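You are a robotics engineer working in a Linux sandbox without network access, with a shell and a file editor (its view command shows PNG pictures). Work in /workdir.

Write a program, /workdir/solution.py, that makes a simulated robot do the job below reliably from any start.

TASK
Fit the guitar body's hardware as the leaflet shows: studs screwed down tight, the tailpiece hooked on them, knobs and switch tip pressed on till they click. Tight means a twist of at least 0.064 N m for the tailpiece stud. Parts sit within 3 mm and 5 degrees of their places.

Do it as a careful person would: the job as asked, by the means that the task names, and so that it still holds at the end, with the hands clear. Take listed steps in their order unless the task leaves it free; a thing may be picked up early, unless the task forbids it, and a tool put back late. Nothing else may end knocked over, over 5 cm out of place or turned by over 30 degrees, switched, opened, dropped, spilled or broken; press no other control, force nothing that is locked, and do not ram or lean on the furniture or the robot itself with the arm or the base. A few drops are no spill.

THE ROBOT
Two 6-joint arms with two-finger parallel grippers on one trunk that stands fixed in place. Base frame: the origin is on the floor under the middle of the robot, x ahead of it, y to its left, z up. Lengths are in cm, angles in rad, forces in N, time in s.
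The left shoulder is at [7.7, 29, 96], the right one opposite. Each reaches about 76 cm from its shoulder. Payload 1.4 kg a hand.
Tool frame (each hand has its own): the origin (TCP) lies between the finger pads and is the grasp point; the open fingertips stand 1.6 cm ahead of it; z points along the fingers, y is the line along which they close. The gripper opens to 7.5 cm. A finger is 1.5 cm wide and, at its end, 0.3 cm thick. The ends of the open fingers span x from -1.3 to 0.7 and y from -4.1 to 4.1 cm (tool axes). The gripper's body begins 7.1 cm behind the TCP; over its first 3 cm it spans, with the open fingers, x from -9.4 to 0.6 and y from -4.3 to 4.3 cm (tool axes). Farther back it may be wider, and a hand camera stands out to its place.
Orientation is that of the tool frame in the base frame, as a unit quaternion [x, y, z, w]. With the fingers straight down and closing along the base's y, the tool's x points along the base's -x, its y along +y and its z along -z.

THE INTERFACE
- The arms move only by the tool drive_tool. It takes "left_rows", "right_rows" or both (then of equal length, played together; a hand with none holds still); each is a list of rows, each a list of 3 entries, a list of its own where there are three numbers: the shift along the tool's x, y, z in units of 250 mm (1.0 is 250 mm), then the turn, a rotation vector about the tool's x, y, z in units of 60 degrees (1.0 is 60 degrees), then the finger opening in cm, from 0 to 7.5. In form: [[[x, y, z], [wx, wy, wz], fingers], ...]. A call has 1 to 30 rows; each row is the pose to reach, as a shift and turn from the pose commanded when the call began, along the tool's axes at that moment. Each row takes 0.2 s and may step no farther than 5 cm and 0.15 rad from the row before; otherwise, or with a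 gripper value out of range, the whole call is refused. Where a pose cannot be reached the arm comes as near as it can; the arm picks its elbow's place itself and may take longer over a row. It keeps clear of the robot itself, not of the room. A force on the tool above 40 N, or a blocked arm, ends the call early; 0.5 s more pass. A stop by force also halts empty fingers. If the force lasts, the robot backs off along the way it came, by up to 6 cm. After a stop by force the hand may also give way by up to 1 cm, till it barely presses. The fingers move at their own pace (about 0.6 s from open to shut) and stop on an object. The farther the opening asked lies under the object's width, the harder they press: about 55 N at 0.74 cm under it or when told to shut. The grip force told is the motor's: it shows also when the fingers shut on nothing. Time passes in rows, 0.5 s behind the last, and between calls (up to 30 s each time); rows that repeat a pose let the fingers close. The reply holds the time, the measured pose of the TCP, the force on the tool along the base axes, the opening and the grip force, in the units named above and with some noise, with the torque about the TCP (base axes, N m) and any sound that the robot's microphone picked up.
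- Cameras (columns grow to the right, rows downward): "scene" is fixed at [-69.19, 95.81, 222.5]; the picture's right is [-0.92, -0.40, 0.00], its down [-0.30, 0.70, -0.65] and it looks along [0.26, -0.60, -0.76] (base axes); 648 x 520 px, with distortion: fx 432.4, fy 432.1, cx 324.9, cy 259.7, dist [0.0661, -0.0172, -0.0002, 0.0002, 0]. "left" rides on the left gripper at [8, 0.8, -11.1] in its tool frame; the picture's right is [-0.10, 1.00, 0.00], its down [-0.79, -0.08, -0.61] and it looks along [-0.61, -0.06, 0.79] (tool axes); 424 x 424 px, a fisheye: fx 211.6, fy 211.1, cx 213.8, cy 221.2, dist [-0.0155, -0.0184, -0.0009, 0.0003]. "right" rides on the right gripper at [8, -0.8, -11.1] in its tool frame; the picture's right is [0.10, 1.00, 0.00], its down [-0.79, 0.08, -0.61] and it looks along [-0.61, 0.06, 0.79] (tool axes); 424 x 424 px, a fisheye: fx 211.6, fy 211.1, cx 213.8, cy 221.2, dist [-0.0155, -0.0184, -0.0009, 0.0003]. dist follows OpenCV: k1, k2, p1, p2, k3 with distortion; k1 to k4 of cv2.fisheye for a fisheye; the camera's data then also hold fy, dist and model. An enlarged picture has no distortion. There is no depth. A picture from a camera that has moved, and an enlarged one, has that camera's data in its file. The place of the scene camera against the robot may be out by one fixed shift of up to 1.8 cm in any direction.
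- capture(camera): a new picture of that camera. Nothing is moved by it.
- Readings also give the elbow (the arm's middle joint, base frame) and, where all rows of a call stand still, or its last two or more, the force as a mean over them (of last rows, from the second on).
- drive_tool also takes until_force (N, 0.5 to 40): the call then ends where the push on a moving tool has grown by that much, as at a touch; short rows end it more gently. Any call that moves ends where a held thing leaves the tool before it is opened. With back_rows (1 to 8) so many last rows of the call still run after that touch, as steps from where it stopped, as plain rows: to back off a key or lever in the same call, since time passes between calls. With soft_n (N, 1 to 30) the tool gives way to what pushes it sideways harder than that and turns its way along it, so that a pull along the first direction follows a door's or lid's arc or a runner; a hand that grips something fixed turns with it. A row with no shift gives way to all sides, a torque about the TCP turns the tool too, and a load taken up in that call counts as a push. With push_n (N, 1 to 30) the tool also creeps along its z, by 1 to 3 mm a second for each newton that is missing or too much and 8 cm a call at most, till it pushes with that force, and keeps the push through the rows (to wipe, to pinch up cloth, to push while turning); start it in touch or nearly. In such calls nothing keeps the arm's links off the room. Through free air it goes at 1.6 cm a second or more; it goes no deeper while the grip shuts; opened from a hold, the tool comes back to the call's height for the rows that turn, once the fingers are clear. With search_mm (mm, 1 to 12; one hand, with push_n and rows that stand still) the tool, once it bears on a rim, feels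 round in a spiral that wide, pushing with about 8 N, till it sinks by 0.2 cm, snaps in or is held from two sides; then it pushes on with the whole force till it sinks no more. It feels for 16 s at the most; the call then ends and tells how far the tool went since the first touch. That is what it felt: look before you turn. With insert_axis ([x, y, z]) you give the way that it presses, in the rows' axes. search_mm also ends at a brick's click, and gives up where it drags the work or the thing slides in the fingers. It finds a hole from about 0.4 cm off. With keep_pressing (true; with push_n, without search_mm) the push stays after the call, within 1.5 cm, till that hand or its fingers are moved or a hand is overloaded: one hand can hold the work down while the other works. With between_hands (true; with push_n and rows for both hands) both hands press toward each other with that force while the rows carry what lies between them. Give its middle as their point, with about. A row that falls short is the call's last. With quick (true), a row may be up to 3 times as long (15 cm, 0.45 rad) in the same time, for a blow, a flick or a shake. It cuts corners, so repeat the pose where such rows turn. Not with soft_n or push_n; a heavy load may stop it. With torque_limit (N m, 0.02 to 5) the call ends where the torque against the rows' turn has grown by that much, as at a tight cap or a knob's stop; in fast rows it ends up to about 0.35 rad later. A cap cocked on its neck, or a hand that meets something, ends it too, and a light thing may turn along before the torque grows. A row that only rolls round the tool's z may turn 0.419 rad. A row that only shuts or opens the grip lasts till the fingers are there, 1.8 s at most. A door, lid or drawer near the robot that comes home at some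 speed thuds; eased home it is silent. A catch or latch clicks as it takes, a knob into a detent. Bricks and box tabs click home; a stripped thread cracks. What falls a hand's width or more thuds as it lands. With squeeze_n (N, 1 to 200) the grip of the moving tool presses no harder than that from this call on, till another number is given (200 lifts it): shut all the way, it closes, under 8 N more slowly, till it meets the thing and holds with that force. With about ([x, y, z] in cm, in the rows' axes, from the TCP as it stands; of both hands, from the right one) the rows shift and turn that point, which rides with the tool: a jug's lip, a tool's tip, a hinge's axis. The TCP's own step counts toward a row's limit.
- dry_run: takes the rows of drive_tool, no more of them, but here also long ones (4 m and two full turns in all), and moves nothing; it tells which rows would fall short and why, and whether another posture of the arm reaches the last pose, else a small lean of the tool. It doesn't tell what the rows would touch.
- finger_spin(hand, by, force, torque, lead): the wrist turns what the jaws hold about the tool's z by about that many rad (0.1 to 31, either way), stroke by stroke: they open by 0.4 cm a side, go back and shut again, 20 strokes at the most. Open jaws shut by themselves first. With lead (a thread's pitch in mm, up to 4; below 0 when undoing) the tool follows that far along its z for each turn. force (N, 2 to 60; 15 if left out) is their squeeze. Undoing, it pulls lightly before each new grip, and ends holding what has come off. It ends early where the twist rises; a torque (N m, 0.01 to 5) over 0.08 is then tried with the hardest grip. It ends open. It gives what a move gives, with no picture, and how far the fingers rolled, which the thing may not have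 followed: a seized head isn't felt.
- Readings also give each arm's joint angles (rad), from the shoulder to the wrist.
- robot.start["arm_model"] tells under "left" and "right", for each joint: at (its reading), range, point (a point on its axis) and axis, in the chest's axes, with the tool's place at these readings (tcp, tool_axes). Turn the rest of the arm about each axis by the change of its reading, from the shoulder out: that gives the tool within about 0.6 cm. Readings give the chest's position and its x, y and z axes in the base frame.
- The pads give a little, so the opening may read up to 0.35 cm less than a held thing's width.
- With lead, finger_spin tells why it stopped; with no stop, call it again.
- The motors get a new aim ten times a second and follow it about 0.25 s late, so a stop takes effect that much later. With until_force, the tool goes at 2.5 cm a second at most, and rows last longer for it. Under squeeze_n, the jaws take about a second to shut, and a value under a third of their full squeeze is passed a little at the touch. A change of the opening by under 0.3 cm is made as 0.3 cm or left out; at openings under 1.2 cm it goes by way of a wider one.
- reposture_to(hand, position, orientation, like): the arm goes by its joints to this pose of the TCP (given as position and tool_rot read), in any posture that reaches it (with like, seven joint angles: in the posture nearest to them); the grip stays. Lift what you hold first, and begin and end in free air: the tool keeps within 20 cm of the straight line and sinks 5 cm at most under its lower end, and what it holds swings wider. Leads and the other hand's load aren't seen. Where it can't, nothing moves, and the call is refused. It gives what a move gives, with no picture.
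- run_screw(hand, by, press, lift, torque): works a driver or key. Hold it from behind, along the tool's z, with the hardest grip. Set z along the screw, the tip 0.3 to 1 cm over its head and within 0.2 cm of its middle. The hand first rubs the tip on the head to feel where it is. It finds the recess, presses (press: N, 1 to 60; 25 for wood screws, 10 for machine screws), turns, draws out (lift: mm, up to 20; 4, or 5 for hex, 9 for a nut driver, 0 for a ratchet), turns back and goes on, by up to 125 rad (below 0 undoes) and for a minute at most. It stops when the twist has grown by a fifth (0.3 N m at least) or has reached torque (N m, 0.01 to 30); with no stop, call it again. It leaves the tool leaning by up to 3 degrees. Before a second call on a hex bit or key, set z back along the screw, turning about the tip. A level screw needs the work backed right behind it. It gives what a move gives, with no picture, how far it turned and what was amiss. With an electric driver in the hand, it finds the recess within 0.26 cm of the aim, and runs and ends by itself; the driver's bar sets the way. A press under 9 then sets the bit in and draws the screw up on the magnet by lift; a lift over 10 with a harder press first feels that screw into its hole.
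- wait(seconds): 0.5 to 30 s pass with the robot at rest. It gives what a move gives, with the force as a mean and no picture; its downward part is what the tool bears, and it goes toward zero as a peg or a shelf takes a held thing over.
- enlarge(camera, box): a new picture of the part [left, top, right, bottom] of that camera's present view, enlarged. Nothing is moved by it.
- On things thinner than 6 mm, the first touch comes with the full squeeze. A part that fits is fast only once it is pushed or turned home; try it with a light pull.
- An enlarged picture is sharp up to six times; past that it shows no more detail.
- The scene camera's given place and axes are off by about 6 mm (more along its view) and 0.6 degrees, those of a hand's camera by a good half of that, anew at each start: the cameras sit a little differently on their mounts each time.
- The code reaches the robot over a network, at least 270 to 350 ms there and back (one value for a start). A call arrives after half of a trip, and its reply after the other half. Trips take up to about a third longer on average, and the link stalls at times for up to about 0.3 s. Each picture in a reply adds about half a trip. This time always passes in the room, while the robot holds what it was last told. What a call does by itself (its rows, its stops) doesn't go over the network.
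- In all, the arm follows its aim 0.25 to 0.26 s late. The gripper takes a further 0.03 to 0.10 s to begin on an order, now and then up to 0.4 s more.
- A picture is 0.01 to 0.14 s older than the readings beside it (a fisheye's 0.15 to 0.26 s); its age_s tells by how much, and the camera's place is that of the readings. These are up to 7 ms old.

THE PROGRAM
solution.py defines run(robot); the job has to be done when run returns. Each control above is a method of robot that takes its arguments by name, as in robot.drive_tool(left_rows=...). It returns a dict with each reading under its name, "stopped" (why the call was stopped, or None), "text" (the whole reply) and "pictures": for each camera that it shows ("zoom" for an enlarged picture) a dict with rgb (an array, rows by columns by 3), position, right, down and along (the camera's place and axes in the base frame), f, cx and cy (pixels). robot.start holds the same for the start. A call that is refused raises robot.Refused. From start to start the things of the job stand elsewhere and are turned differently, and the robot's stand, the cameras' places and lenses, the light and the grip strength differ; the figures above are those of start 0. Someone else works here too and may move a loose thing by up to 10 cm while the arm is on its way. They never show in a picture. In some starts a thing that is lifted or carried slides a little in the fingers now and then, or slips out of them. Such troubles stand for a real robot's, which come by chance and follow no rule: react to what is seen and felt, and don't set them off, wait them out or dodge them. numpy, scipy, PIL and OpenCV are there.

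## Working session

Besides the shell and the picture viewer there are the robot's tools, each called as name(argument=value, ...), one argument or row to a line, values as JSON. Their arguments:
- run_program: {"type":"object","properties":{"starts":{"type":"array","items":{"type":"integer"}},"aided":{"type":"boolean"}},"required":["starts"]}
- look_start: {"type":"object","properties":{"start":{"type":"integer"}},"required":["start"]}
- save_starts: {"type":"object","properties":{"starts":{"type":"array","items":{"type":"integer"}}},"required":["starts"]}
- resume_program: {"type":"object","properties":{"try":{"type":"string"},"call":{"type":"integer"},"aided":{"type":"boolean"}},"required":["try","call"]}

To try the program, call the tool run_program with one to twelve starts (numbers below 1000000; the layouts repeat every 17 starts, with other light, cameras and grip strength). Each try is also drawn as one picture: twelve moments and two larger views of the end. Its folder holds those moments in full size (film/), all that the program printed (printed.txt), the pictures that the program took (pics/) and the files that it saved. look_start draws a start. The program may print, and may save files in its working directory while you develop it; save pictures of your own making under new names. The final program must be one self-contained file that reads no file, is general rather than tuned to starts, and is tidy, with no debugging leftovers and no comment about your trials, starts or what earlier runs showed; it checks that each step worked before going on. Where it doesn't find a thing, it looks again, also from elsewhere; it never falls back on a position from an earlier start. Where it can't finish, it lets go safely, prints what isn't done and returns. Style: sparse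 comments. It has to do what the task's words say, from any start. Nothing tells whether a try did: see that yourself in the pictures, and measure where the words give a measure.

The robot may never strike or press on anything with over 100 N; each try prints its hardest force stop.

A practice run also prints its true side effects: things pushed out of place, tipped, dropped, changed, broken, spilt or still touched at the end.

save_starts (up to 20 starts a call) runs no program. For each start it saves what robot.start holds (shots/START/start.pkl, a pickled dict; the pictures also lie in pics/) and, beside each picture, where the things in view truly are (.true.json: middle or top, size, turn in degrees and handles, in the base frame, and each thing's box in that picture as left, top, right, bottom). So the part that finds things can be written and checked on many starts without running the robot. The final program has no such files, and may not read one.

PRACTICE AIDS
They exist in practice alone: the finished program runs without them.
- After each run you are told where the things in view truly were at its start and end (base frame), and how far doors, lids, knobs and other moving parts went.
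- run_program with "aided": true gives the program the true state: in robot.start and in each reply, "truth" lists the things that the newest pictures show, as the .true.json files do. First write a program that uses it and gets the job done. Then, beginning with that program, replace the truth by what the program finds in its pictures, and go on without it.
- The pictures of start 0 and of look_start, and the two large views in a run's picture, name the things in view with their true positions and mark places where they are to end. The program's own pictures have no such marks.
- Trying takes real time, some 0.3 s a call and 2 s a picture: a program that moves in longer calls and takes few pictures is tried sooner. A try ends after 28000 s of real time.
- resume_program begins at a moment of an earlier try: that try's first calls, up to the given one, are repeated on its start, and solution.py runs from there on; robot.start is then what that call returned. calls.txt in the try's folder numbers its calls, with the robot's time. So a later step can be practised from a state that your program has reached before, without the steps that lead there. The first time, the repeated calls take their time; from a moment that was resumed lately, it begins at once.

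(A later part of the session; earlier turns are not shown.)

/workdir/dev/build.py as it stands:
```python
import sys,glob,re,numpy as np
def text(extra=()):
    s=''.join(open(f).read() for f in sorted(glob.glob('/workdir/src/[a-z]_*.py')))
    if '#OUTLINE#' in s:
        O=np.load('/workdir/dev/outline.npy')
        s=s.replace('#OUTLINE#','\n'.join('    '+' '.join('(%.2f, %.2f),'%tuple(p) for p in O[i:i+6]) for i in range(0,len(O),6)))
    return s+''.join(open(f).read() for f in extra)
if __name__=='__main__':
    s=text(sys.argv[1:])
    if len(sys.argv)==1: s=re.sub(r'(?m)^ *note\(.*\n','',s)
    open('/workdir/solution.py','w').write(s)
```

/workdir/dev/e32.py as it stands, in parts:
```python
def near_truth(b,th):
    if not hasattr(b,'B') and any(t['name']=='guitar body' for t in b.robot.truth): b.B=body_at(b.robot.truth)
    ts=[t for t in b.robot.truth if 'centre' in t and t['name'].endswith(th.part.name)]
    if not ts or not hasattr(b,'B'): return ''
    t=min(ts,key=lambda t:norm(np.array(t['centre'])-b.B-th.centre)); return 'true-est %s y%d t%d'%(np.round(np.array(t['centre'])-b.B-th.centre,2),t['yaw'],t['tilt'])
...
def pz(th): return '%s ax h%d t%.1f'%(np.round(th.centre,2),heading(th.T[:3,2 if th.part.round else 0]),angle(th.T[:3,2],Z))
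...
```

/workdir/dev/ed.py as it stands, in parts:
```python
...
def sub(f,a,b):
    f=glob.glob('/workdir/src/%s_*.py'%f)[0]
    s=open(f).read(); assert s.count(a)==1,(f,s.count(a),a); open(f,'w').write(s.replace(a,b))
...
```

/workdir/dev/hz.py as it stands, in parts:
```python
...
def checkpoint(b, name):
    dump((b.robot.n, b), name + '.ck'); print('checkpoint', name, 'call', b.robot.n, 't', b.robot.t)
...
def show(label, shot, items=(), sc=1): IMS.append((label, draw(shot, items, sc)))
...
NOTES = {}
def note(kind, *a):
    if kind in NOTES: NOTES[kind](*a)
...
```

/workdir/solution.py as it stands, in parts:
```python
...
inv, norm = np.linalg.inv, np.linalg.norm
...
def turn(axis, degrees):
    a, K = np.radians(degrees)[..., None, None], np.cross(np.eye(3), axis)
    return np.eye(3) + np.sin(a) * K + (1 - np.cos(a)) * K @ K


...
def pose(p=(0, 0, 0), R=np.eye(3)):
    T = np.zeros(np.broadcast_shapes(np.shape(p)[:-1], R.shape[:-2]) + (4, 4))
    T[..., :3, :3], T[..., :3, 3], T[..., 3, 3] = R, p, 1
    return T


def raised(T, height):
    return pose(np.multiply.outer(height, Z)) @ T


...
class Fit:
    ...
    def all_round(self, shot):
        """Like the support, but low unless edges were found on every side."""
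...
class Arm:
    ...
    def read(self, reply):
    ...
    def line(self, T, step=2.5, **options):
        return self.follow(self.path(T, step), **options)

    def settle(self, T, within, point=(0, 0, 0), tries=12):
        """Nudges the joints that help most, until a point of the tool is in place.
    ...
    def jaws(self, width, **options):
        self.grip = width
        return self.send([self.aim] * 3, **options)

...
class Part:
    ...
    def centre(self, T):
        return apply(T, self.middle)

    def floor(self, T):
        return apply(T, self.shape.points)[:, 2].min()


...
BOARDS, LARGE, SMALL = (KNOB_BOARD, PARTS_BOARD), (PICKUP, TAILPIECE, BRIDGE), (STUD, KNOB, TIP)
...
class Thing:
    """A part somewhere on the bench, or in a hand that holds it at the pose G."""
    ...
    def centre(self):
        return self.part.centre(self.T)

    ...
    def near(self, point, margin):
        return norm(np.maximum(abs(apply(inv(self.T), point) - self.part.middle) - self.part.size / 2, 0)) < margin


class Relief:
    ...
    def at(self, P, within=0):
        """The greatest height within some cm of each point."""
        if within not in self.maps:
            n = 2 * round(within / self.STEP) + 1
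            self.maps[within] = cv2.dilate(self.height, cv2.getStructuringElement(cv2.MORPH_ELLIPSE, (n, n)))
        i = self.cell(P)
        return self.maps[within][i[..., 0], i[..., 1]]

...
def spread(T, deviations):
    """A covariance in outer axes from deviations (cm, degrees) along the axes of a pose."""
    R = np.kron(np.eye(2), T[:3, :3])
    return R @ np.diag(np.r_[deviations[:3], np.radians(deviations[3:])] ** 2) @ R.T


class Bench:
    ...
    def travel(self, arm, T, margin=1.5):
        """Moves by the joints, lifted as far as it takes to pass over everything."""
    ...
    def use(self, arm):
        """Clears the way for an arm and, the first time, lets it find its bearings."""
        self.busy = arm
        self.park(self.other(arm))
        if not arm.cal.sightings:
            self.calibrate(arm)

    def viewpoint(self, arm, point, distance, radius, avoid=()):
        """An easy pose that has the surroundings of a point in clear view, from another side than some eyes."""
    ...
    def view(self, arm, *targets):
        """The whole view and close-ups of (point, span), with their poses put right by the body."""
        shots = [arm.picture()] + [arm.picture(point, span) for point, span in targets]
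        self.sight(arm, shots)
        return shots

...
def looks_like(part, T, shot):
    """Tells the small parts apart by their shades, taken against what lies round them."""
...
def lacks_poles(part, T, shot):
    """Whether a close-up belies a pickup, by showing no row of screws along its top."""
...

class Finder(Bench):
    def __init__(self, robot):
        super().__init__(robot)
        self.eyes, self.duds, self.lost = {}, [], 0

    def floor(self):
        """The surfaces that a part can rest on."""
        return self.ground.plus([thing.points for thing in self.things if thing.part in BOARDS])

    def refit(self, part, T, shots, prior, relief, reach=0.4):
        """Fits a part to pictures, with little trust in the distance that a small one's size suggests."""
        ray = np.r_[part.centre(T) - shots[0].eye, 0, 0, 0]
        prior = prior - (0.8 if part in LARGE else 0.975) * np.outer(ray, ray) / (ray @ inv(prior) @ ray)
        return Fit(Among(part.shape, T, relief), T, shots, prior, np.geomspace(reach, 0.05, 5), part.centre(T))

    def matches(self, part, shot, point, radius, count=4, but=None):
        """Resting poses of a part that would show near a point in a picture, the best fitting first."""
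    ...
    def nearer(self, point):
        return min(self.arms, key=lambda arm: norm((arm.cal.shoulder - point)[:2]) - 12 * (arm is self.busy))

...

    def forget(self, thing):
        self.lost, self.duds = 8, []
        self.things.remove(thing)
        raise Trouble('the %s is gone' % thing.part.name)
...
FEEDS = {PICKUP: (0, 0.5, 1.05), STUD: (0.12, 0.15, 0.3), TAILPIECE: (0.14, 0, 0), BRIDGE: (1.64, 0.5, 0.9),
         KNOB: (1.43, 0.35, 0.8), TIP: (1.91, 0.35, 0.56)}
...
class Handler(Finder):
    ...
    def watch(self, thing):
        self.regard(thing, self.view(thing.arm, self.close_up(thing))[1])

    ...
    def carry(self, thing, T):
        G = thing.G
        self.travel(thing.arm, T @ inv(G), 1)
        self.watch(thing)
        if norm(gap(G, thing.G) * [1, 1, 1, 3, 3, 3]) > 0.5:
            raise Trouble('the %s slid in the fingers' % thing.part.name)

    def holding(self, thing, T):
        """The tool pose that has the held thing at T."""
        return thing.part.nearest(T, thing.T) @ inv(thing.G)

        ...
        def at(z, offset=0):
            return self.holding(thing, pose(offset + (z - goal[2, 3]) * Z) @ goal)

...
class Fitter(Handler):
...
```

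View /tmp/m1.png

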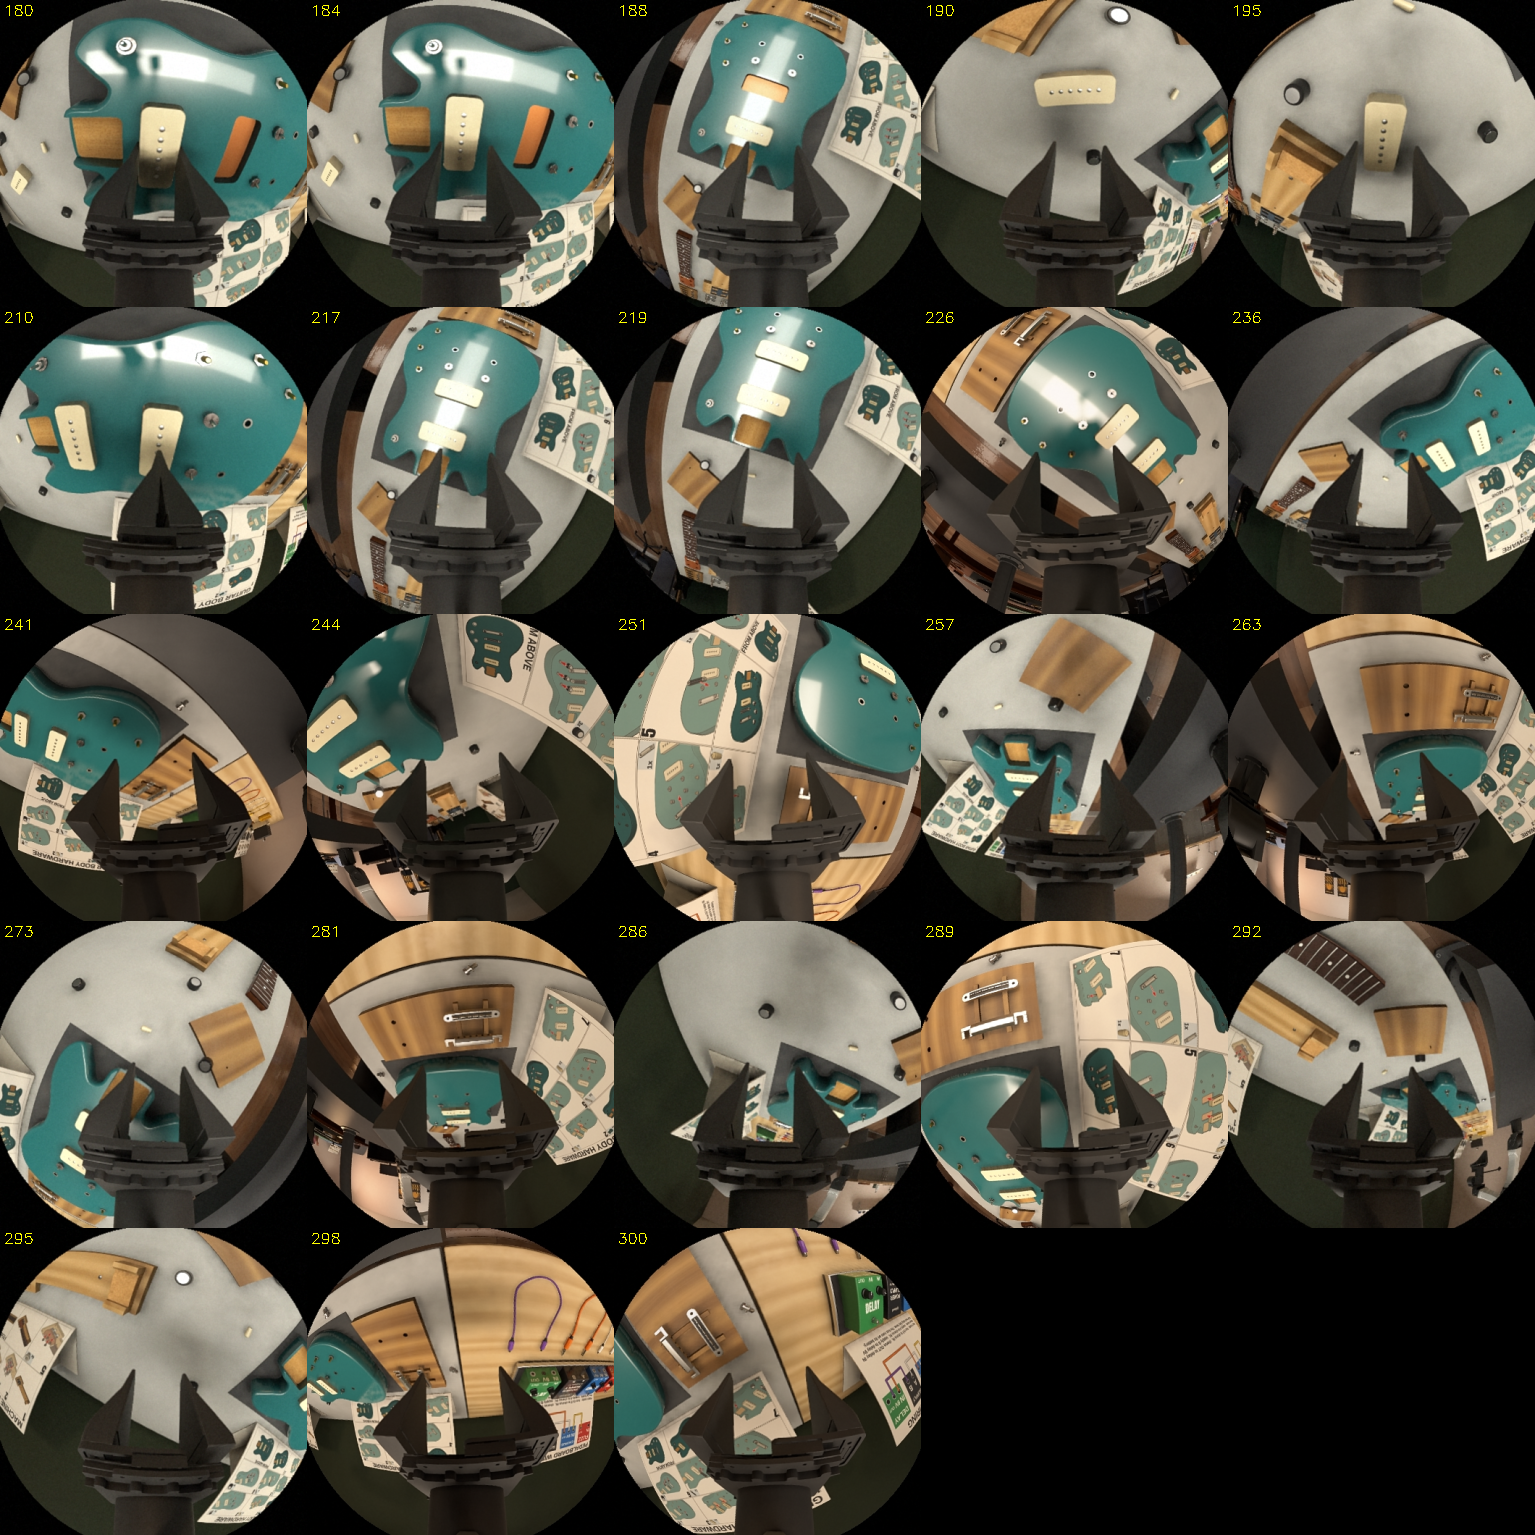

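View /tmp/m2.png

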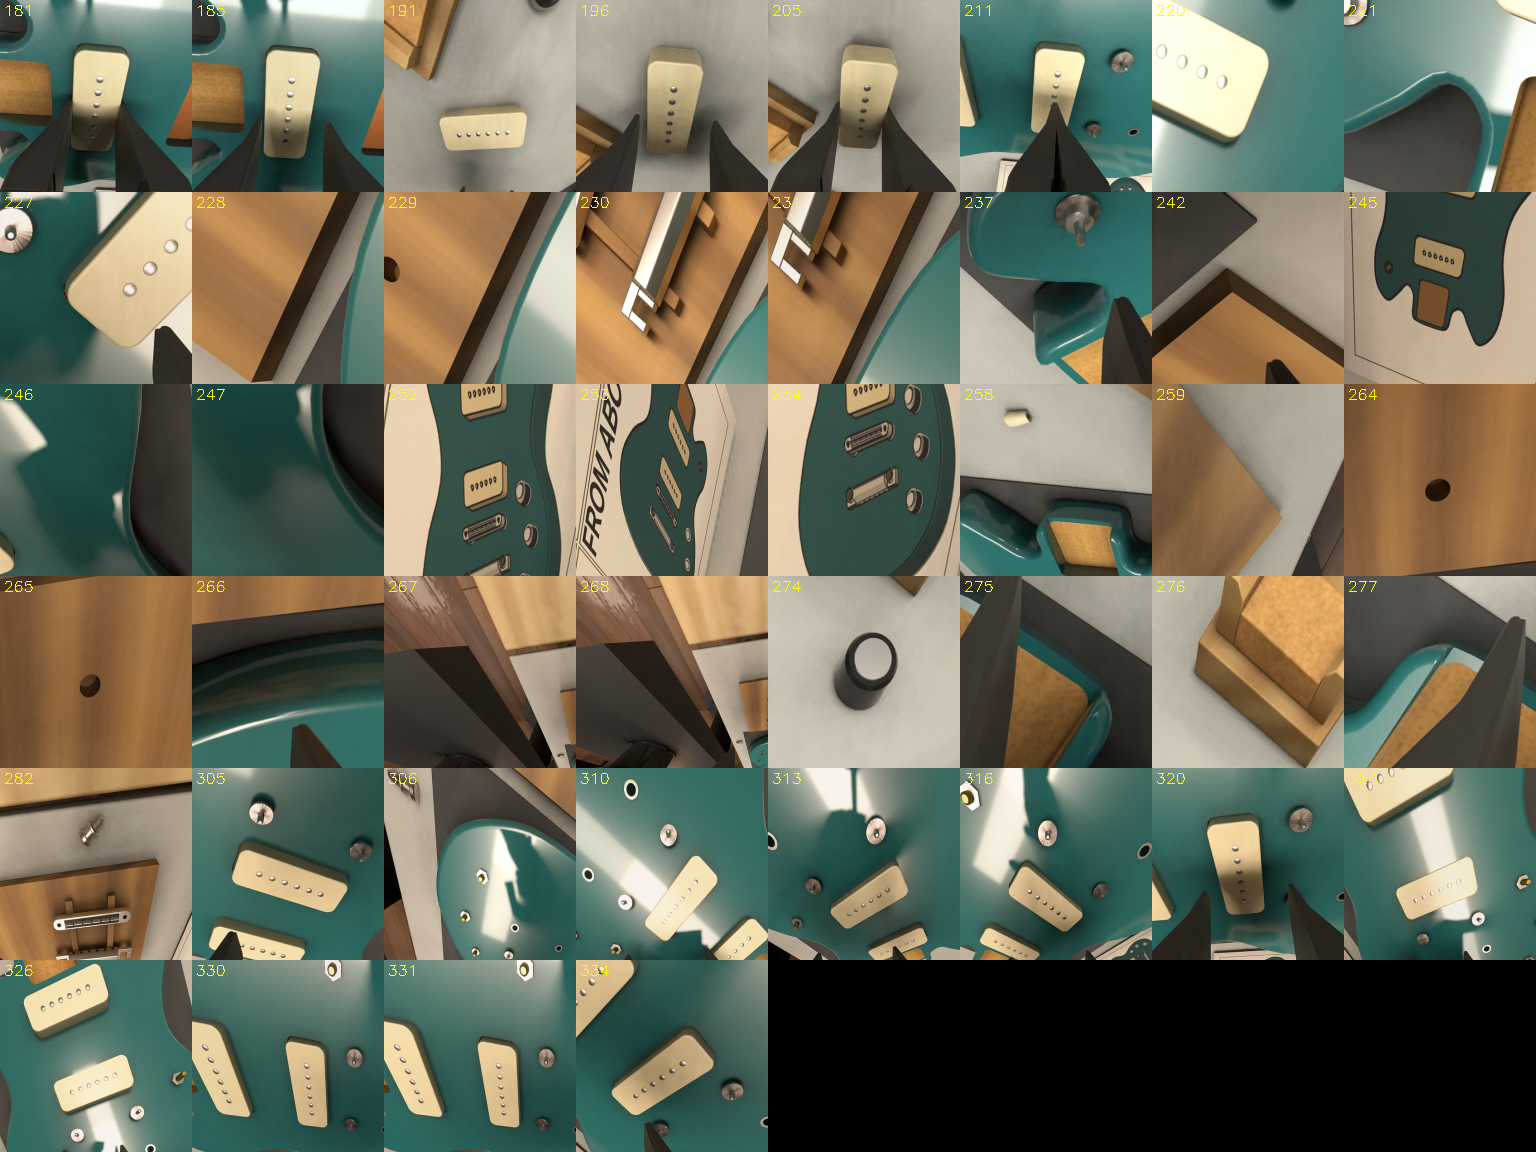

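```bash
cd /workdir; ls src dev | tr '\n' ' '; echo; cat dev/ed.py; grep -n "def fetch" -A22 src/n_job.py; grep -n "def inspect" -A18 src/*.py; grep -n "def matches" -A34 src/*.py; sed -n 925,936p solution.py; cat dev/e33.py dev/e36.py
```

```text
dev: NOTES.md S.py a2.py a3.py ba.py ba2.pkl ba2.py ba3.pkl ba3.py ba4.py ba4_15.pkl ba4_2.pkl ba5.py build.py cut.py db.pkl db.py det.pkl det.py e1.py e10.py e11.py e12.py e13.py e14.py e15.py e16.py e17.py e18.py e19.py e2.py e20.py e21.py e22.py e3.py e30.py e31.py e32.py e33.py e34.py e35.py e36.py e4.py e5.py e6.py e7.py e8.py e9.py ed.py final_v1.py final_v2.py fing.py fr.npy gp.py gq.py gr.py gs.py gw.py head.pkl hz.py hz_old.py ke.py ke2.py kin.py lg.py lib0.py lib1.py lint.py m.png m1.png m2.png mkdb.py mkol.py mont.py mt.py ol.py outline.npy p41.py p42.py p43.py p44.py pf.py pl.py plot.py q1.py q10.py q11.py q12.py q13.py q14.py q15.py q16.py q17.py q2.py q3.py q4.py q5.py q6.py q7.py q8.py q9.py rows.pkl rp.py sc.pkl sc.py side.py src_0320 src_v1 st.py t1.py t2.py t3.py t4.py t5.py t50.py t51.py t52.py t53.py t54.py t55.py t6.py t60.py t61.py t62.py t63.py t64.py t65.py t66.py t67.py t68.py t69.py t7.py t70.py t71.py tf.py u1.py u2.py u3.py u4.py u5.py u6.py u7.py v.sh vf.py views.pkl vis0.py zm.py zs.py  src: a_geom.py b_shape.py c_body.py d_shot.py e_chain.py f_arm.py g_sight.py h_parts.py i_relief.py j_bench.py k_find.py l_plan.py m_work.py n_job.py 
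import glob
def sub(f,a,b):
    f=glob.glob('/workdir/src/%s_*.py'%f)[0]
    s=open(f).read(); assert s.count(a)==1,(f,s.count(a),a); open(f,'w').write(s.replace(a,b))
def between(f,a,b,new):
    f=glob.glob('/workdir/src/%s_*.py'%f)[0]
    s=open(f).read(); assert s.count(a)==1,(f,s.count(a),a); i=s.index(a); j=s.index(b,i) if b else len(s); open(f,'w').write(s[:i]+new+s[j:])
34:    def fetch(self, seat):
35-        """Takes up a thing for a seat, unless the last one turns out to sit there."""
36-        last = thing = seat.thing
37-        if not (last in self.things and last.near(seat.goal[:3, 3], 2)):
38-            thing = seat.thing = self.find(seat.part, last.centre if last else self.busy.tool[:3, 3])
39-        if thing.near(seat.goal[:3, 3], 1) and self.sits(thing, seat.goal):
40-            return
41-        self.locate(thing)
42-        thing.fitted = height_on(seat.part, thing.T, seat.goal) is not None
43-        if not thing.fitted:
44-            if thing is not last or not seat.plan:
45-                mouth, _, depth = FEEDS[seat.part]
46-                seat.plan = Plan(self, thing, pose(np.r_[seat.goal[:2, 3], mouth - depth]))
47-            seat.fast, thing.clicked, thing.home = False, False, None
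48-            self.grab(thing, seat.plan)
49-
50-    def advance(self, seat):
51-        """Takes the next step toward filling a seat."""
52-        thing, part = seat.thing, seat.part
53-        if thing and thing.arm:
54-            arm, (T, final) = thing.arm, seat.plan.place()
55-            if not final:
56-                return self.lay(thing, T)
src/m_work.py:252:    def inspect(self, arm, thing, goal, close=None):
src/m_work.py-253-        """How far above its goal a part sits on its fitting."""
src/m_work.py-254-        part, relief = thing.part, self.relief(thing)
src/m_work.py-255-        close = close or self.view(arm, self.close_up(thing))[1]
src/m_work.py-256-        fits = [self.refit(part, raised(goal, height), [close], spread(goal, [0.06, 0.06, 0.3, 2, 2, 1.5]), relief)
src/m_work.py-257-                for height in (0, 0.35, 0.7, 1.05)]
src/m_work.py-258-        fit = max(fits, key=lambda f: f.all_round(close))
src/m_work.py-259-        note('inspect', self, thing, goal, close, fit)
src/m_work.py-260-        height = height_on(part, fit.T, goal)
src/m_work.py-261-        thing.fitted = height is not None and fit.all_round(close) > (0.5 if part is TIP else 0.33)
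src/m_work.py-262-        if not thing.fitted:
src/m_work.py-263-            raise Trouble('the %s is not seen in its place' % part.name)
src/m_work.py-264-        thing.T = fit.T
src/m_work.py-265-        return height
src/m_work.py-266-
src/m_work.py-267-    def screw(self, thing, goal):
src/m_work.py-268-        """Turns a stud down, stroke by stroke, until the wrist's lag and torque show twice that the fingers slip."""
src/m_work.py-269-        options, relief = [], self.relief(thing)
src/m_work.py-270-        for arm in self.arms:
src/k_find.py:59:    def matches(self, part, shot, point, radius, count=4, but=None):
src/k_find.py-60-        """Resting poses of a part that would show near a point in a picture, the best fitting first."""
src/k_find.py-61-        floor, relief, guesses, found = self.floor(), self.relief(but), [], []
src/k_find.py-62-        railed = part in (TAILPIECE, BRIDGE)
src/k_find.py-63-        for z in (TABLE,) if part in BOARDS else (TABLE, TABLE + KNOB_BOARD.brow, TABLE + PARTS_BOARD.brow, 0):
src/k_find.py-64-            for top in (z, RAILS) if railed and z == TABLE + PARTS_BOARD.brow else (z,):
src/k_find.py-65-                spot = shot.on_level(shot.project(point), top + part.brow) - part.brow * Z
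src/k_find.py-66-                if (abs(floor.at(grid(spot - radius - 0.5, spot + radius + 0.5, 0.4, 0)) - z) < 0.25).any():
src/k_find.py-67-                    guesses += likely_poses(part, shot, spot, radius, count)
src/k_find.py-68-        for T in guesses:
src/k_find.py-69-            centre, z = part.centre(T), part.floor(T)
src/k_find.py-70-            under = floor.at(centre, 0.3)
src/k_find.py-71-            if abs(under - z) < 0.3:
src/k_find.py-72-                T = pose((shot.eye - centre) * (under - z) / (shot.eye - centre)[2]) @ T
src/k_find.py-73-            fit = self.refit(part, T, [shot], looseness(T, 0.3, 8), relief)
src/k_find.py-74-            points = apply(fit.T, (part.shape.points - part.middle) * [0.8, 0.8, 1] + part.middle)
src/k_find.py-75-            sunk = (floor.at(points) - points[:, 2]).max() > 0.3
src/k_find.py-76-            if leans(T):
src/k_find.py-77-                afloat = floor.at(centre, 1.5) < z + 0.3
src/k_find.py-78-            elif railed and abs(under - TABLE - PARTS_BOARD.brow) < 0.1:
src/k_find.py-79-                afloat = abs(z - RAILS) > 0.1
src/k_find.py-80-            else:
src/k_find.py-81-                afloat = z > under + 0.3
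src/k_find.py-82-            taken = any(norm(part.centre(fit.T)[:2] - at) < 0.5 for at, _ in self.body.fittings)
src/k_find.py-83-            score = fit.all_round(shot) / part.contrast - 0.15 * sunk - 0.1 * afloat - 0.3 * taken
src/k_find.py-84-            if score > 0.2:
src/k_find.py-85-                score -= 0.17 * (part in SMALL and not looks_like(part, fit.T, shot))
src/k_find.py-86-                found.append((score - 0.25 * lacks_poles(part, fit.T, shot), fit.T))
src/k_find.py-87-        return sorted(found, key=lambda f: -f[0]) or [(0, np.eye(4))]
src/k_find.py-88-
src/k_find.py-89-    def missing(self, part):
src/k_find.py-90-        return max(part.count - sum(thing.part is part and thing.score > 0.5 for thing in self.things), 0)
src/k_find.py-91-
src/k_find.py-92-    def known(self, point):
src/k_find.py-93-        return (any(thing.near(point, 0.6) for thing in self.things if thing.part not in BOARDS)
    def centre(self, T):
        return apply(T, self.middle)

    def floor(self, T):
        return apply(T, self.shape.points)[:, 2].min()


PICKUP = Part('pickup', 2, Prism(rounded(8.64, 3.53, 0.65, 3), 0, 2.23, 0.25), 2.23, [(0, 5)], 180, 1.85, 25)
STUD = Part('stud', 2, Lathe([(0.29, 0), (0.385, 0.1), (0.385, 1.04), (0.648, 1.04), (0.648, 1.175), (0.38, 1.175),
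                              (0.38, 1.86), (0.648, 1.86), (0.648, 2.175), (0.605, 2.22)],
                             [(0.29, 0), (0.648, 1.04), (0.648, 1.175), (0.648, 1.86), (0.648, 2.175), (0.605, 2.22)],
                             0.08),
@guarded
def run(robot):
    play(boot(robot))
KICKS={2:pose([.3,-.3,0],turn(Z,1.2)),5:pose([.08,.04,0],turn(Z,-.3)),7:pose([-.15,-.1,0],turn(Z,-.8))}
_f=Fitter.fill
def _fill2(b,s):
    _f(b,s); D=KICKS.pop(b.seats.index(s),None)
    if D is not None:
        print('KICK',np.round(deg(gap(np.eye(4),D))[[0,1,5]],2)); b.shift(D)
        for a in b.arms: a.cal.shift(D)
Fitter.fill=_fill2
```

```bash
cd /workdir; cat dev/hz.py dev/e32.py dev/e35.py; grep -n "class Part" -A48 solution.py
```

```text
# ---- dev harness
import pickle, io, time, os, sys, traceback
np.set_printoptions(precision=3, suppress=True, linewidth=170)
LOG = []
class Tap:
    def __init__(s, robot, n=0):
        s.robot, s.start, s.Refused, s.n = robot, robot.start, robot.Refused, n
        s.truth = {}; s.t = 0
    def __getattr__(s, name):
        def call(**kw):
            r = getattr(s.robot, name)(**kw); s.n += 1; LOG.append((name, kw, r)); s.t = r.get('t', s.t); s.r = r
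            if 'truth' in r: s.truth = r['truth']
            extra = [l for l in r['text'].split('\n') if l and not l.startswith(('stops so far', 'left_', 'right_', 'chest', 't:', 'left joints', 'right joints'))]
            if extra and name not in ('capture', 'enlarge'): print('   #%d' % s.n, ' | '.join(extra)[:300])
            return r
        return call
class Pk(pickle.Pickler):
    def persistent_id(s, o):
        if isinstance(o, Tap): return 'robot'
        if isinstance(o, type) and globals().get(o.__name__) is o and o.__module__ == Tap.__module__: return 'c' + o.__name__
        for k, v in SHARED.items():
            if o is v: return 'g' + k
SHARED = {k: v for k, v in globals().items() if isinstance(v, (Solid, Part))}
def dump(o, f):
    with open(f, 'wb') as h: Pk(h).dump(o)
def load(f, robot=None):
    class Un(pickle.Unpickler):
        def persistent_load(s, k): return robot if k == 'robot' else globals()[k[1:]]
    return Un(open(f, 'rb')).load()
def checkpoint(b, name):
    dump((b.robot.n, b), name + '.ck'); print('checkpoint', name, 'call', b.robot.n, 't', b.robot.t)
def restore(robot, f):
    tap = Tap(robot); tap.n, b = load('/workdir/runs/' + f + '.ck', tap); b.body = Body(); return b
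def draw(shot, items, sc=2, col=(255, 0, 255)):
    im = cv2.resize(shot.rgb[:, :, ::-1].astype(np.uint8), None, fx=sc, fy=sc, interpolation=cv2.INTER_CUBIC)
    m = cv2.resize(shot.seen, None, fx=sc, fy=sc) < .5; im[m] = im[m] * .8 + [40, 0, 0]
    for shape, T in items:
        P = apply(T, shape.edges(apply(inv(T), shot.eye))[:, 0])
        for u in shot.project(P):
            if np.abs(u).max() < 3000: cv2.circle(im, tuple(np.round(((u + .5) * sc - .5) * 16).astype(int)), 10, col, -1, cv2.LINE_AA, 4)
    return im
def mont(ims, cols, out='/workdir/dev/m.png', labels=None):
    ims = [i.copy() for i in ims]
    for k, i in enumerate(ims): cv2.putText(i, str(labels[k] if labels else k), (3, 14), 0, .45, (0, 255, 255), 1)
    h = max(i.shape[0] for i in ims); w = max(i.shape[1] for i in ims)
    ims = [np.pad(i, ((0, h - i.shape[0]), (0, w - i.shape[1]), (0, 0))) for i in ims]
    while len(ims) % cols: ims.append(np.zeros_like(ims[0]))
    cv2.imwrite(out, np.vstack([np.hstack(ims[i:i + cols]) for i in range(0, len(ims), cols)]))
IMS = []
def show(label, shot, items=(), sc=1): IMS.append((label, draw(shot, items, sc)))
def deg(d): return np.r_[d[:3], np.degrees(d[3:])]
def guarded(f):
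    def run(robot):
        out=sys.stdout; sys.stdout=open('log.txt','w',buffering=1)
        try: f(robot)
        except Exception: traceback.print_exc(file=sys.stdout)
        sys.stdout=out; L=open('log.txt').read().split('\n')
        print('\n'.join(l[:110] for l in L if l.startswith(('Trying','HOPE','undone','Trace')) or 'Error' in l or ('#' in l[:5] and 'heard: snap' not in l and 'left the' not in l))[-900:])
        for k in range(0, len(IMS), 20): mont([i[1] for i in IMS[k:k + 20]], 5 if len(IMS) > 12 else 4, 'show%d.png' % (k // 20), [i[0] for i in IMS[k:k + 20]])
        dump((robot.start, LOG), 'log.pkl'); dump(VIEWS, 'views.pkl')
    return run
def truth(b, name):
    return [t for t in b.robot.truth if t['name'].endswith(name) and 'centre' in t]

VIEWS = []
NOTES = {}
def note(kind, *a):
    if kind in NOTES: NOTES[kind](*a)
def _sight(arm, fit, shots):
    print('      sight %s %.2f n=%d' % (arm.side[0], fit.support, len(fit.hits)), np.round(deg(fit.x), 2))
def _fingers(arm, fit, shots): print('      fingers %s %.2f' % (arm.side[0], fit.support), np.round(deg(fit.x), 2))
NOTES.update(sight=_sight, fingers=_fingers)
def body_at(tr):
    B = np.array([t['centre'] for t in tr if t['name'] == 'guitar body'][0]); B[2] = 78.4
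    B[:2] = np.round((B[:2] - [4.5, 3]) / 5) * 5 + [4.5, 3]; B[1] += .05
    return B
def near_truth(b,th):
    if not hasattr(b,'B') and any(t['name']=='guitar body' for t in b.robot.truth): b.B=body_at(b.robot.truth)
    ts=[t for t in b.robot.truth if 'centre' in t and t['name'].endswith(th.part.name)]
    if not ts or not hasattr(b,'B'): return ''
    t=min(ts,key=lambda t:norm(np.array(t['centre'])-b.B-th.centre)); return 'true-est %s y%d t%d'%(np.round(np.array(t['centre'])-b.B-th.centre,2),t['yaw'],t['tilt'])
def desc(H): return 'y%d t%d r%d'%(heading(np.cross(H[:3,1],Z)),np.degrees(np.arctan2(H[2,0],-H[2,2])),np.degrees(np.arcsin(H[2,1])))
def pz(th): return '%s ax h%d t%.1f'%(np.round(th.centre,2),heading(th.T[:3,2 if th.part.round else 0]),angle(th.T[:3,2],Z))
def _lead(b,close,point,part,score,T):
    if score>.3: print('  lead',part.name,'%.2f'%score,np.round(part.centre(T),1))
def _locate(b,th,close,score,T):
    t=Thing(th.part,T); print('  locate',th.part.name,'%.2f'%score,pz(t),near_truth(b,t),'#%d'%b.robot.n); show('loc %.2f'%score,close,[(th.part.shape,T)])
def _hover(b,th,close,fit,shown):
    print('  hover %.2f shown %.2f'%(fit.all_round(close),shown),np.round(deg(fit.x),2)); show('hover',close,[(th.part.shape,fit.T)])
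def _regard(b,th,shot,fit,score):
    A=th.arm; d=gap(th.G,inv(A.tool)@fit.T); print('  regard %.2f w%.2f'%(score,A.width),np.round(deg(d),2),near_truth(b,Thing(th.part,fit.T)),'#%d'%b.robot.n); show('reg %.2f'%score,shot,[(th.part.shape,fit.T),(b.body,np.eye(4))])
def _sight(arm,fit,shots):
    if fit.support<.5 or norm(fit.x[:3])>.25: print('      sight %s %.2f n=%d' % (arm.side[0], fit.support, len(fit.hits)), np.round(deg(fit.x), 2))
NOTES.update(lead=_lead,locate=_locate,hover=_hover,regard=_regard,sight=_sight,
  down=lambda b,A,H: print('  down',np.round(deg(gap(H,A.tool)),2)),
  pick=lambda s,cost,arm,K,o,r: cost<np.inf and print('  pick %s %.1f %s o%.1f %s'%(arm.side[0],cost,desc(s.thing.T@K),o,'s'*int(r))))
def boot(robot):
    b=Fitter(Tap(robot)); tr=robot.start.get('truth',[])
    if any(t['name']=='guitar body' for t in tr): b.B=body_at(tr)
    return b
def _feed(b,th,goal,z): print('   feed %.2f'%z,np.round(deg(gap(th.part.nearest(goal,th.T),th.T)),2),'z %.2f'%th.T[2,3],np.round(b.robot.r[th.arm.side+'_force']),'#%d'%b.robot.n)
def _inspect(b,th,goal,close,fit):
    print('  inspect %.2f'%fit.all_round(close),np.round(deg(gap(goal,fit.T)),2),near_truth(b,Thing(th.part,fit.T)),'#%d t%d'%(b.robot.n,b.robot.t)); show('insp',close,[(th.part.shape,fit.T),(b.body,np.eye(4))])
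NOTES.update(feed=_feed,inspect=_inspect,stroke=lambda b,A,o: o and print('%.0f/%.2f'%((A.q[5]-A.aim[5])*1000,A.twist),end=' '),
  press=lambda b,A,H,f: print('   press',f,np.round(gap(H,A.tool)[:3],2),np.round(b.robot.r[A.side+'_force']),A.heard))
NOTES['straighten']=lambda off,th: print('   straighten',np.round(off,2),'z %.2f'%th.T[2,3])
def play(b,first=0,only=None):
    try:
        if first==0 and not b.things:
            b.survey(); print('survey',[(t.part.name,round(float(t.score),2)) for t in b.things]); checkpoint(b,'s0')
        for k,s in list(enumerate(b.seats))[first:]:
            if only and k not in only: continue
            print('== seat',k,s.part.name,'real %d'%(time.time()-T0)); b.fill(s); checkpoint(b,'s%d'%(k+1))
        if not only:
            print('== review'); b.review()
            for s in b.seats: b.fill(s)
    except Hopeless as e: print('HOPELESS',e)
    b.leave(); print('undone',[s.part.name for k,s in enumerate(b.seats) if not s.done and (not only or k in only)],'real %d'%(time.time()-T0))
T0=time.time()
_fill=Fitter.recover
def _recover(b,th):
    b.troubles=getattr(b,'troubles',0)+1
    if b.troubles>LIMIT or time.time()-T0>2100: raise Hopeless('too many troubles')
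    _fill(b,th)
Fitter.recover=_recover; LIMIT=7
NOTES['lay']=lambda b,th: print('  lay',pz(th),desc(th.arm.tool))
Thing.clicked=False
NOTES['trace']=lambda b,top,mat,s: print('  trace top %.2f/%d mat %.2f/%d'%(top.support,len(top.hits),mat.support,len(mat.hits)),np.round(deg(s)[[0,1,5]],2),'#%d'%b.robot.n)
NOTES['touch']=lambda b,th,H: print('  touch z %.2f'%th.T[2,3],np.round(deg(gap(H,th.arm.tool)),2),near_truth(b,th),'#%d'%b.robot.n)
900:class Part:
901-    """A kind of part, of which the job has `count`.
902-
903-    It rests at some tilts, each with a step of the headings to try; its plainest edges then lie at about
904-    the height `brow`. It is taken at the height `waist`, and may be set down at the tilts `lays`.
905-    """
906-
907-    def __init__(self, name, count, shape, brow, rests, period=360, waist=0.0, squeeze=30, lays=(0,), contrast=1.0):
908-        self.name, self.count, self.shape, self.brow, self.contrast = name, count, shape, brow, contrast
909-        self.waist, self.squeeze, self.lays, self.round = waist, squeeze, lays, isinstance(shape, Lathe)
910-        self.middle, self.size = (shape.points.min(0) + shape.points.max(0)) / 2, np.ptp(shape.points, axis=0)
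911-        self.rests = [turn(Z, np.arange(0, period, step)) @ turn(Y, tilt) for tilt, step in rests]
912-        self.spins = pose(R=turn(Z, np.arange(0, 360, 15 if self.round else period)))
913-
914-    def resting(self, R, spot):
915-        """The pose with the middle over a spot of a level surface."""
916-        lowest = ((self.shape.points - self.middle) @ R[..., 2, :, None]).min(-2)
917-        return pose(spot - lowest * Z - R @ self.middle, R)
918-
919-    def nearest(self, T, like):
920-        """The pose that looks the same as T and is turned most like another."""
921-        if self.round:
922-            return pose(T[:3, 3], swing(like[:3, 2], T[:3, 2]) @ like[:3, :3])
923-        return max(T @ self.spins, key=lambda U: U[:3, 0] @ like[:3, 0])
924-
925-    def centre(self, T):
926-        return apply(T, self.middle)
927-
928-    def floor(self, T):
929-        return apply(T, self.shape.points)[:, 2].min()
930-
931-
932-PICKUP = Part('pickup', 2, Prism(rounded(8.64, 3.53, 0.65, 3), 0, 2.23, 0.25), 2.23, [(0, 5)], 180, 1.85, 25)
933-STUD = Part('stud', 2, Lathe([(0.29, 0), (0.385, 0.1), (0.385, 1.04), (0.648, 1.04), (0.648, 1.175), (0.38, 1.175),
934-                              (0.38, 1.86), (0.648, 1.86), (0.648, 2.175), (0.605, 2.22)],
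935-                             [(0.29, 0), (0.648, 1.04), (0.648, 1.175), (0.648, 1.86), (0.648, 2.175), (0.605, 2.22)],
936-                             0.08),
937-            0.7, [(90, 10), (0, 360), (180, 360)], waist=1.6, lays=(90,), contrast=0.79)
938-TAILPIECE = Part('tailpiece', 1, tailpiece_shape(), 0.8, [(0, 4)], waist=0.5)
939-BRIDGE = Part('bridge', 1, bridge_shape(), 0.87, [(0, 4)], 180, waist=0.5)
940-KNOB = Part('knob', 3, Lathe([(1.25, 0), (1.185, 1.42), (1.055, 1.58)],
941-                             [(0.31, 0), (1.25, 0), (1.185, 1.42), (1.055, 1.58), (0.86, 1.585)]),
942-            1.4, [(0, 360), (180, 360), (92, 15), (37, 20)], waist=1.05, squeeze=35, lays=(0, 92, 180))
943-TIP = Part('switch tip', 1, Lathe([(0.363, 0), (0.484, 1.22), (0.444, 1.566), (0.2, 1.772)],
944-                                  [(0.363, 0), (0.191, 0), (0.444, 1.566), (0.2, 1.772)], 0.06),
945-           0.45, [(84.5, 10), (96.5, 10), (0, 360)], waist=1.22, squeeze=25, lays=(84.5, 0))
946-KNOB_BOARD = Part('knob board', 1, Prism(rounded(12.5, 12.5, 0), 0, 1.03, 0.6), 1.03, [(0, 3)], 90)
947-PARTS_BOARD = Part('parts board', 1, Prism(rounded(27, 13, 0), 0, 1.58, 0.8), 1.58, [(0, 2)], 180)
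948-LANDMARKS = PICKUP, BRIDGE, KNOB
```

```bash
cd /workdir; cp -r src dev/src_v2; cd dev; cat > /tmp/e.py <<'E'
from ed import *
sub('k',"""                score -= 0.17 * (part in SMALL and not looks_like(part, fit.T, shot))
                found.append((score - 0.25 * lacks_poles(part, fit.T, shot), fit.T))
""","""                found.append((score - unlike(part, fit.T, shot), fit.T))
""")
sub('k',"""class Finder(Bench):
""","""def unlike(part, T, shot):
    return 0.17 * (part in SMALL and not looks_like(part, T, shot)) + 0.25 * lacks_poles(part, T, shot)


class Finder(Bench):
""")
sub('k',"""    def forget(self, thing):
""","""    def retrieve(self, thing, goal):
        \"\"\"Looks closely where a thing has been lost. Over its goal it may have fallen in, straight or askew.\"\"\"
        part, relief, spot, starts = thing.part, self.relief(), thing.centre, []
        if norm(spot[:2] - goal[:2, 3]) < 3.5:
            spot, starts = goal[:3, 3], [raised(goal, height) for height in (0, 0.35, 0.7, 1.05)]
            starts += [goal @ pose(0.6 * Z, turn(axis, a)) for axis, a in ((X, -18), (X, 18), (Y, -8), (Y, 8))]
        spot = np.r_[spot[:2], self.floor().at(spot) + part.brow]
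        arm, prior = self.nearer(spot), spread(goal, [0.1, 0.1, 0.3, 4, 4, 2])
        self.use(arm)
        for _ in range(3 if starts else 1):
            self.travel(arm, self.viewpoint(arm, spot, 13 + 0.6 * part.shape.span, 2, thing.eyes[-2:]))
            close = self.view(arm, (spot, 6 + 1.1 * part.shape.span))[1]
            thing.eyes.append(close.eye)
            found = self.matches(part, close, spot, 3, 7)
            for fit in [self.refit(part, T, [close], prior, relief) for T in starts]:
                found.append((fit.all_round(close) / part.contrast - unlike(part, fit.T, close), fit.T))
            note('retrieve', self, thing, goal, close, found, len(starts))
            for score, T in sorted(found, key=lambda f: -f[0]):
                if score > 0.55 and not any(t.near(part.centre(T), 0.2) for t in self.things if t.part not in BOARDS):
                    thing.T = T
                    return self.things.append(thing)

    def forget(self, thing):
""")
sub('n',"""        last = thing = seat.thing
        if not (last in""","""        last = thing = seat.thing
        if last and last not in self.things and last.centre[2] > -1:
            with suppress(Trouble):
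                self.retrieve(last, seat.goal)
        if not (last in""")
E
PYTHONPATH=$PYTHONPATH:. python3 /tmp/e.py
cat > e37.py <<'E'
def _retr(b,th,goal,close,found,n):
    k=len(found)-n; s,T=max(found,key=lambda f:f[0])
    print('  retrieve',th.part.name,'lying %.2f'%found[0][0],'on',np.round([f[0] for f in found[k:]],2),pz(Thing(th.part,T)),near_truth(b,Thing(th.part,T)),'#%d'%b.robot.n)
    show('retr %.2f'%s,close,[(th.part.shape,T)])
NOTES['retrieve']=_retr
LIMIT=30
DROPS={0:([0,.3,0],.4),1:([0,0,0],1),2:([0,0,0],.4),3:([.3,.2,0],1),5:([0,0,0],.4),6:([0,0,0],.4),7:([.4,0,0],1),9:([0,0,0],.3)}
_feed0=Handler.feed
def _feed2(b,th,goal):
    k=[s.thing for s in b.seats].index(th)
    if k not in DROPS: return _feed0(b,th,goal)
    off,up=DROPS.pop(k); arm=th.arm; mouth=FEEDS[th.part][0]
    T=pose(off)@raised(goal,mouth+up-goal[2,3])
    b.carry(th,raised(goal,mouth+1-goal[2,3]))
    arm.settle(b.holding(th,T),[0.06,0.06,0.1,1,1,2],th.G[:3,3],5)
    print('DROP',k,th.part.name); checkpoint(b,'d%d'%k)
    arm.held=None; arm.jaws(min(th.width+1.5,7.5)); arm.line(raised(arm.tool,3)); arm.held=th; arm.jaws(0)
    b.shaken=False; b.watch(th)
Handler.feed=_feed2
_f=Fitter.fill; EMPTY={0,2,5,6,9}
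def _fill2(b,s):
    k=b.seats.index(s)
    if k in EMPTY:
        EMPTY.remove(k); print('EMPTY look',k); th=Thing(s.part,s.goal); b.retrieve(th,s.goal)
        if th in b.things: print('FALSE POSITIVE'); b.things.remove(th)
    _f(b,s)
Fitter.fill=_fill2
E
sed -i 's/time.time()-T0>2100/time.time()-T0>2400/' e35.py; cd ..; python3 dev/build.py dev/hz.py dev/e32.py dev/e35.py dev/e37.py dev/e33.py; python3 -c "import ast;ast.parse(open('solution.py').read())"; grep -n "def jaws" -A22 solution.py; grep -n "def drive" -A25 solution.py
```

```text
831:    def jaws(self, width, **options):
832-        self.grip = width
833-        return self.send([self.aim] * 3, **options)
834-
835-    def picture(self, at=None, span=3.0, fingers=True):
836-        """The whole view, or the part of it that is span cm wide about a point."""
837-        if at is None:
838-            picture = self.call('capture', camera=self.side)['pictures'][self.side]
839-        else:
840-            whole = Shot(self.lens, self.camera)
841-            half = np.clip(whole.scale(at) * span / 2, 12, 130)
842-            u = np.clip(whole.project(at), half, whole.size - half)
843-            box = [int(round(v)) for v in np.r_[u - half, u + half]]
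844-            picture = self.call('enlarge', camera=self.side, box=box)['pictures']['zoom']
845-        shot = Shot(picture, self.camera)
846-        for hull in Fingers(self.width).hulls() if fingers else ():
847-            shot.block(apply(self.tool, hull), 3)
848-        return shot
849-
850-
851-# ---------------------------------------------------------------- finding the body
852-
853-class Sketch:
```

run_program(
  starts=[16],
  aided=true,
)

```text
start 16: the program ran to its end; ended at 2304 s after 1160 calls; force stops 0; side effects: none; picture: runs/077_start16/film.png
truly, at the start (base frame, cm): soapbar pickup middle [48.3, -24.8, 75.1], turned -83.0 degrees; soapbar pickup middle [50.6, -33.4, 75.1], turned 39.0 degrees; tailpiece middle [45.8, 28.0, 77.0], turned -89.0 degrees; bridge middle [45.6, 33.4, 76.9], turned -89.0 degrees; tailpiece stud middle [46.1, 40.5, 74.6], turned 38.0 degrees; tailpiece stud middle [21.0, 18.5, 74.6], turned 176.0 degrees; control knob middle [58.9, -23.8, 74.8], turned -48.0 degrees; control knob middle [31.5, -23.7, 75.4], turned -41.0 degrees; control knob middle [40.9, -35.2, 74.8], turned 59.0 degrees; switch tip middle [42.8, -22.9, 74.4], turned 102.0 degrees; guitar body middle [39.5, 3.0, 77.3], turned -90.0 degrees; bass ukulele neck middle [29.0, -64.5, 75.4], turned -90.0 degrees; knob board middle [29.1, -30.6, 74.8], turned -119.0 degrees; parts board middle [39.2, 30.7, 75.1], turned -89.0 degrees; leaflet middle [67.6, 16.6, 87.3], turned -92.0 degrees
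truly, at the end (base frame, cm): soapbar pickup middle [39.5, -6.2, 78.3], turned -90.0 degrees; soapbar pickup middle [39.5, 2.6, 78.3], turned 89.0 degrees; tailpiece middle [39.5, 11.9, 79.1], turned -90.0 degrees; bridge middle [39.5, 7.2, 79.7], turned -90.0 degrees; tailpiece stud middle [35.4, 11.8, 78.6], turned 102.0 degrees; tailpiece stud middle [43.6, 11.8, 78.6], turned 89.0 degrees; control knob middle [28.3, 10.4, 79.5], turned 83.0 degrees; control knob middle [30.3, 5.2, 79.5], turned -55.0 degrees; control knob middle [29.9, 15.8, 79.5], turned 77.0 degrees; switch tip middle [30.1, -9.0, 80.7], turned 137.0 degrees; purple power lead middle [28.7, 57.5, 74.3]; bass ukulele neck middle [29.0, -64.5, 75.4], turned -90.0 degrees; purple power plug middle [38.5, 53.5, 74.6], turned -90.0 degrees; purple power plug middle [38.5, 61.5, 74.6], turned -90.0 degrees; knob board middle [29.1, -30.6, 74.8], turned -119.0 degrees; orange patch plug middle [38.6, 68.5, 74.7], turned -90.0 degrees
Trying again: the pickup is gone
Trying again: the pickup is gone
Trying again: the stud is gone
Trying again: the stud is gone
Trying again: the bridge is gone
Trying again: the knob is gone
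Trying again: the knob is gone
Trying again: the knob is gone
Trying again: the switch tip is gone
Trying again: the switch tip is gone
HOPELESS too many troubles
undone ['switch tip'] real 2196
```

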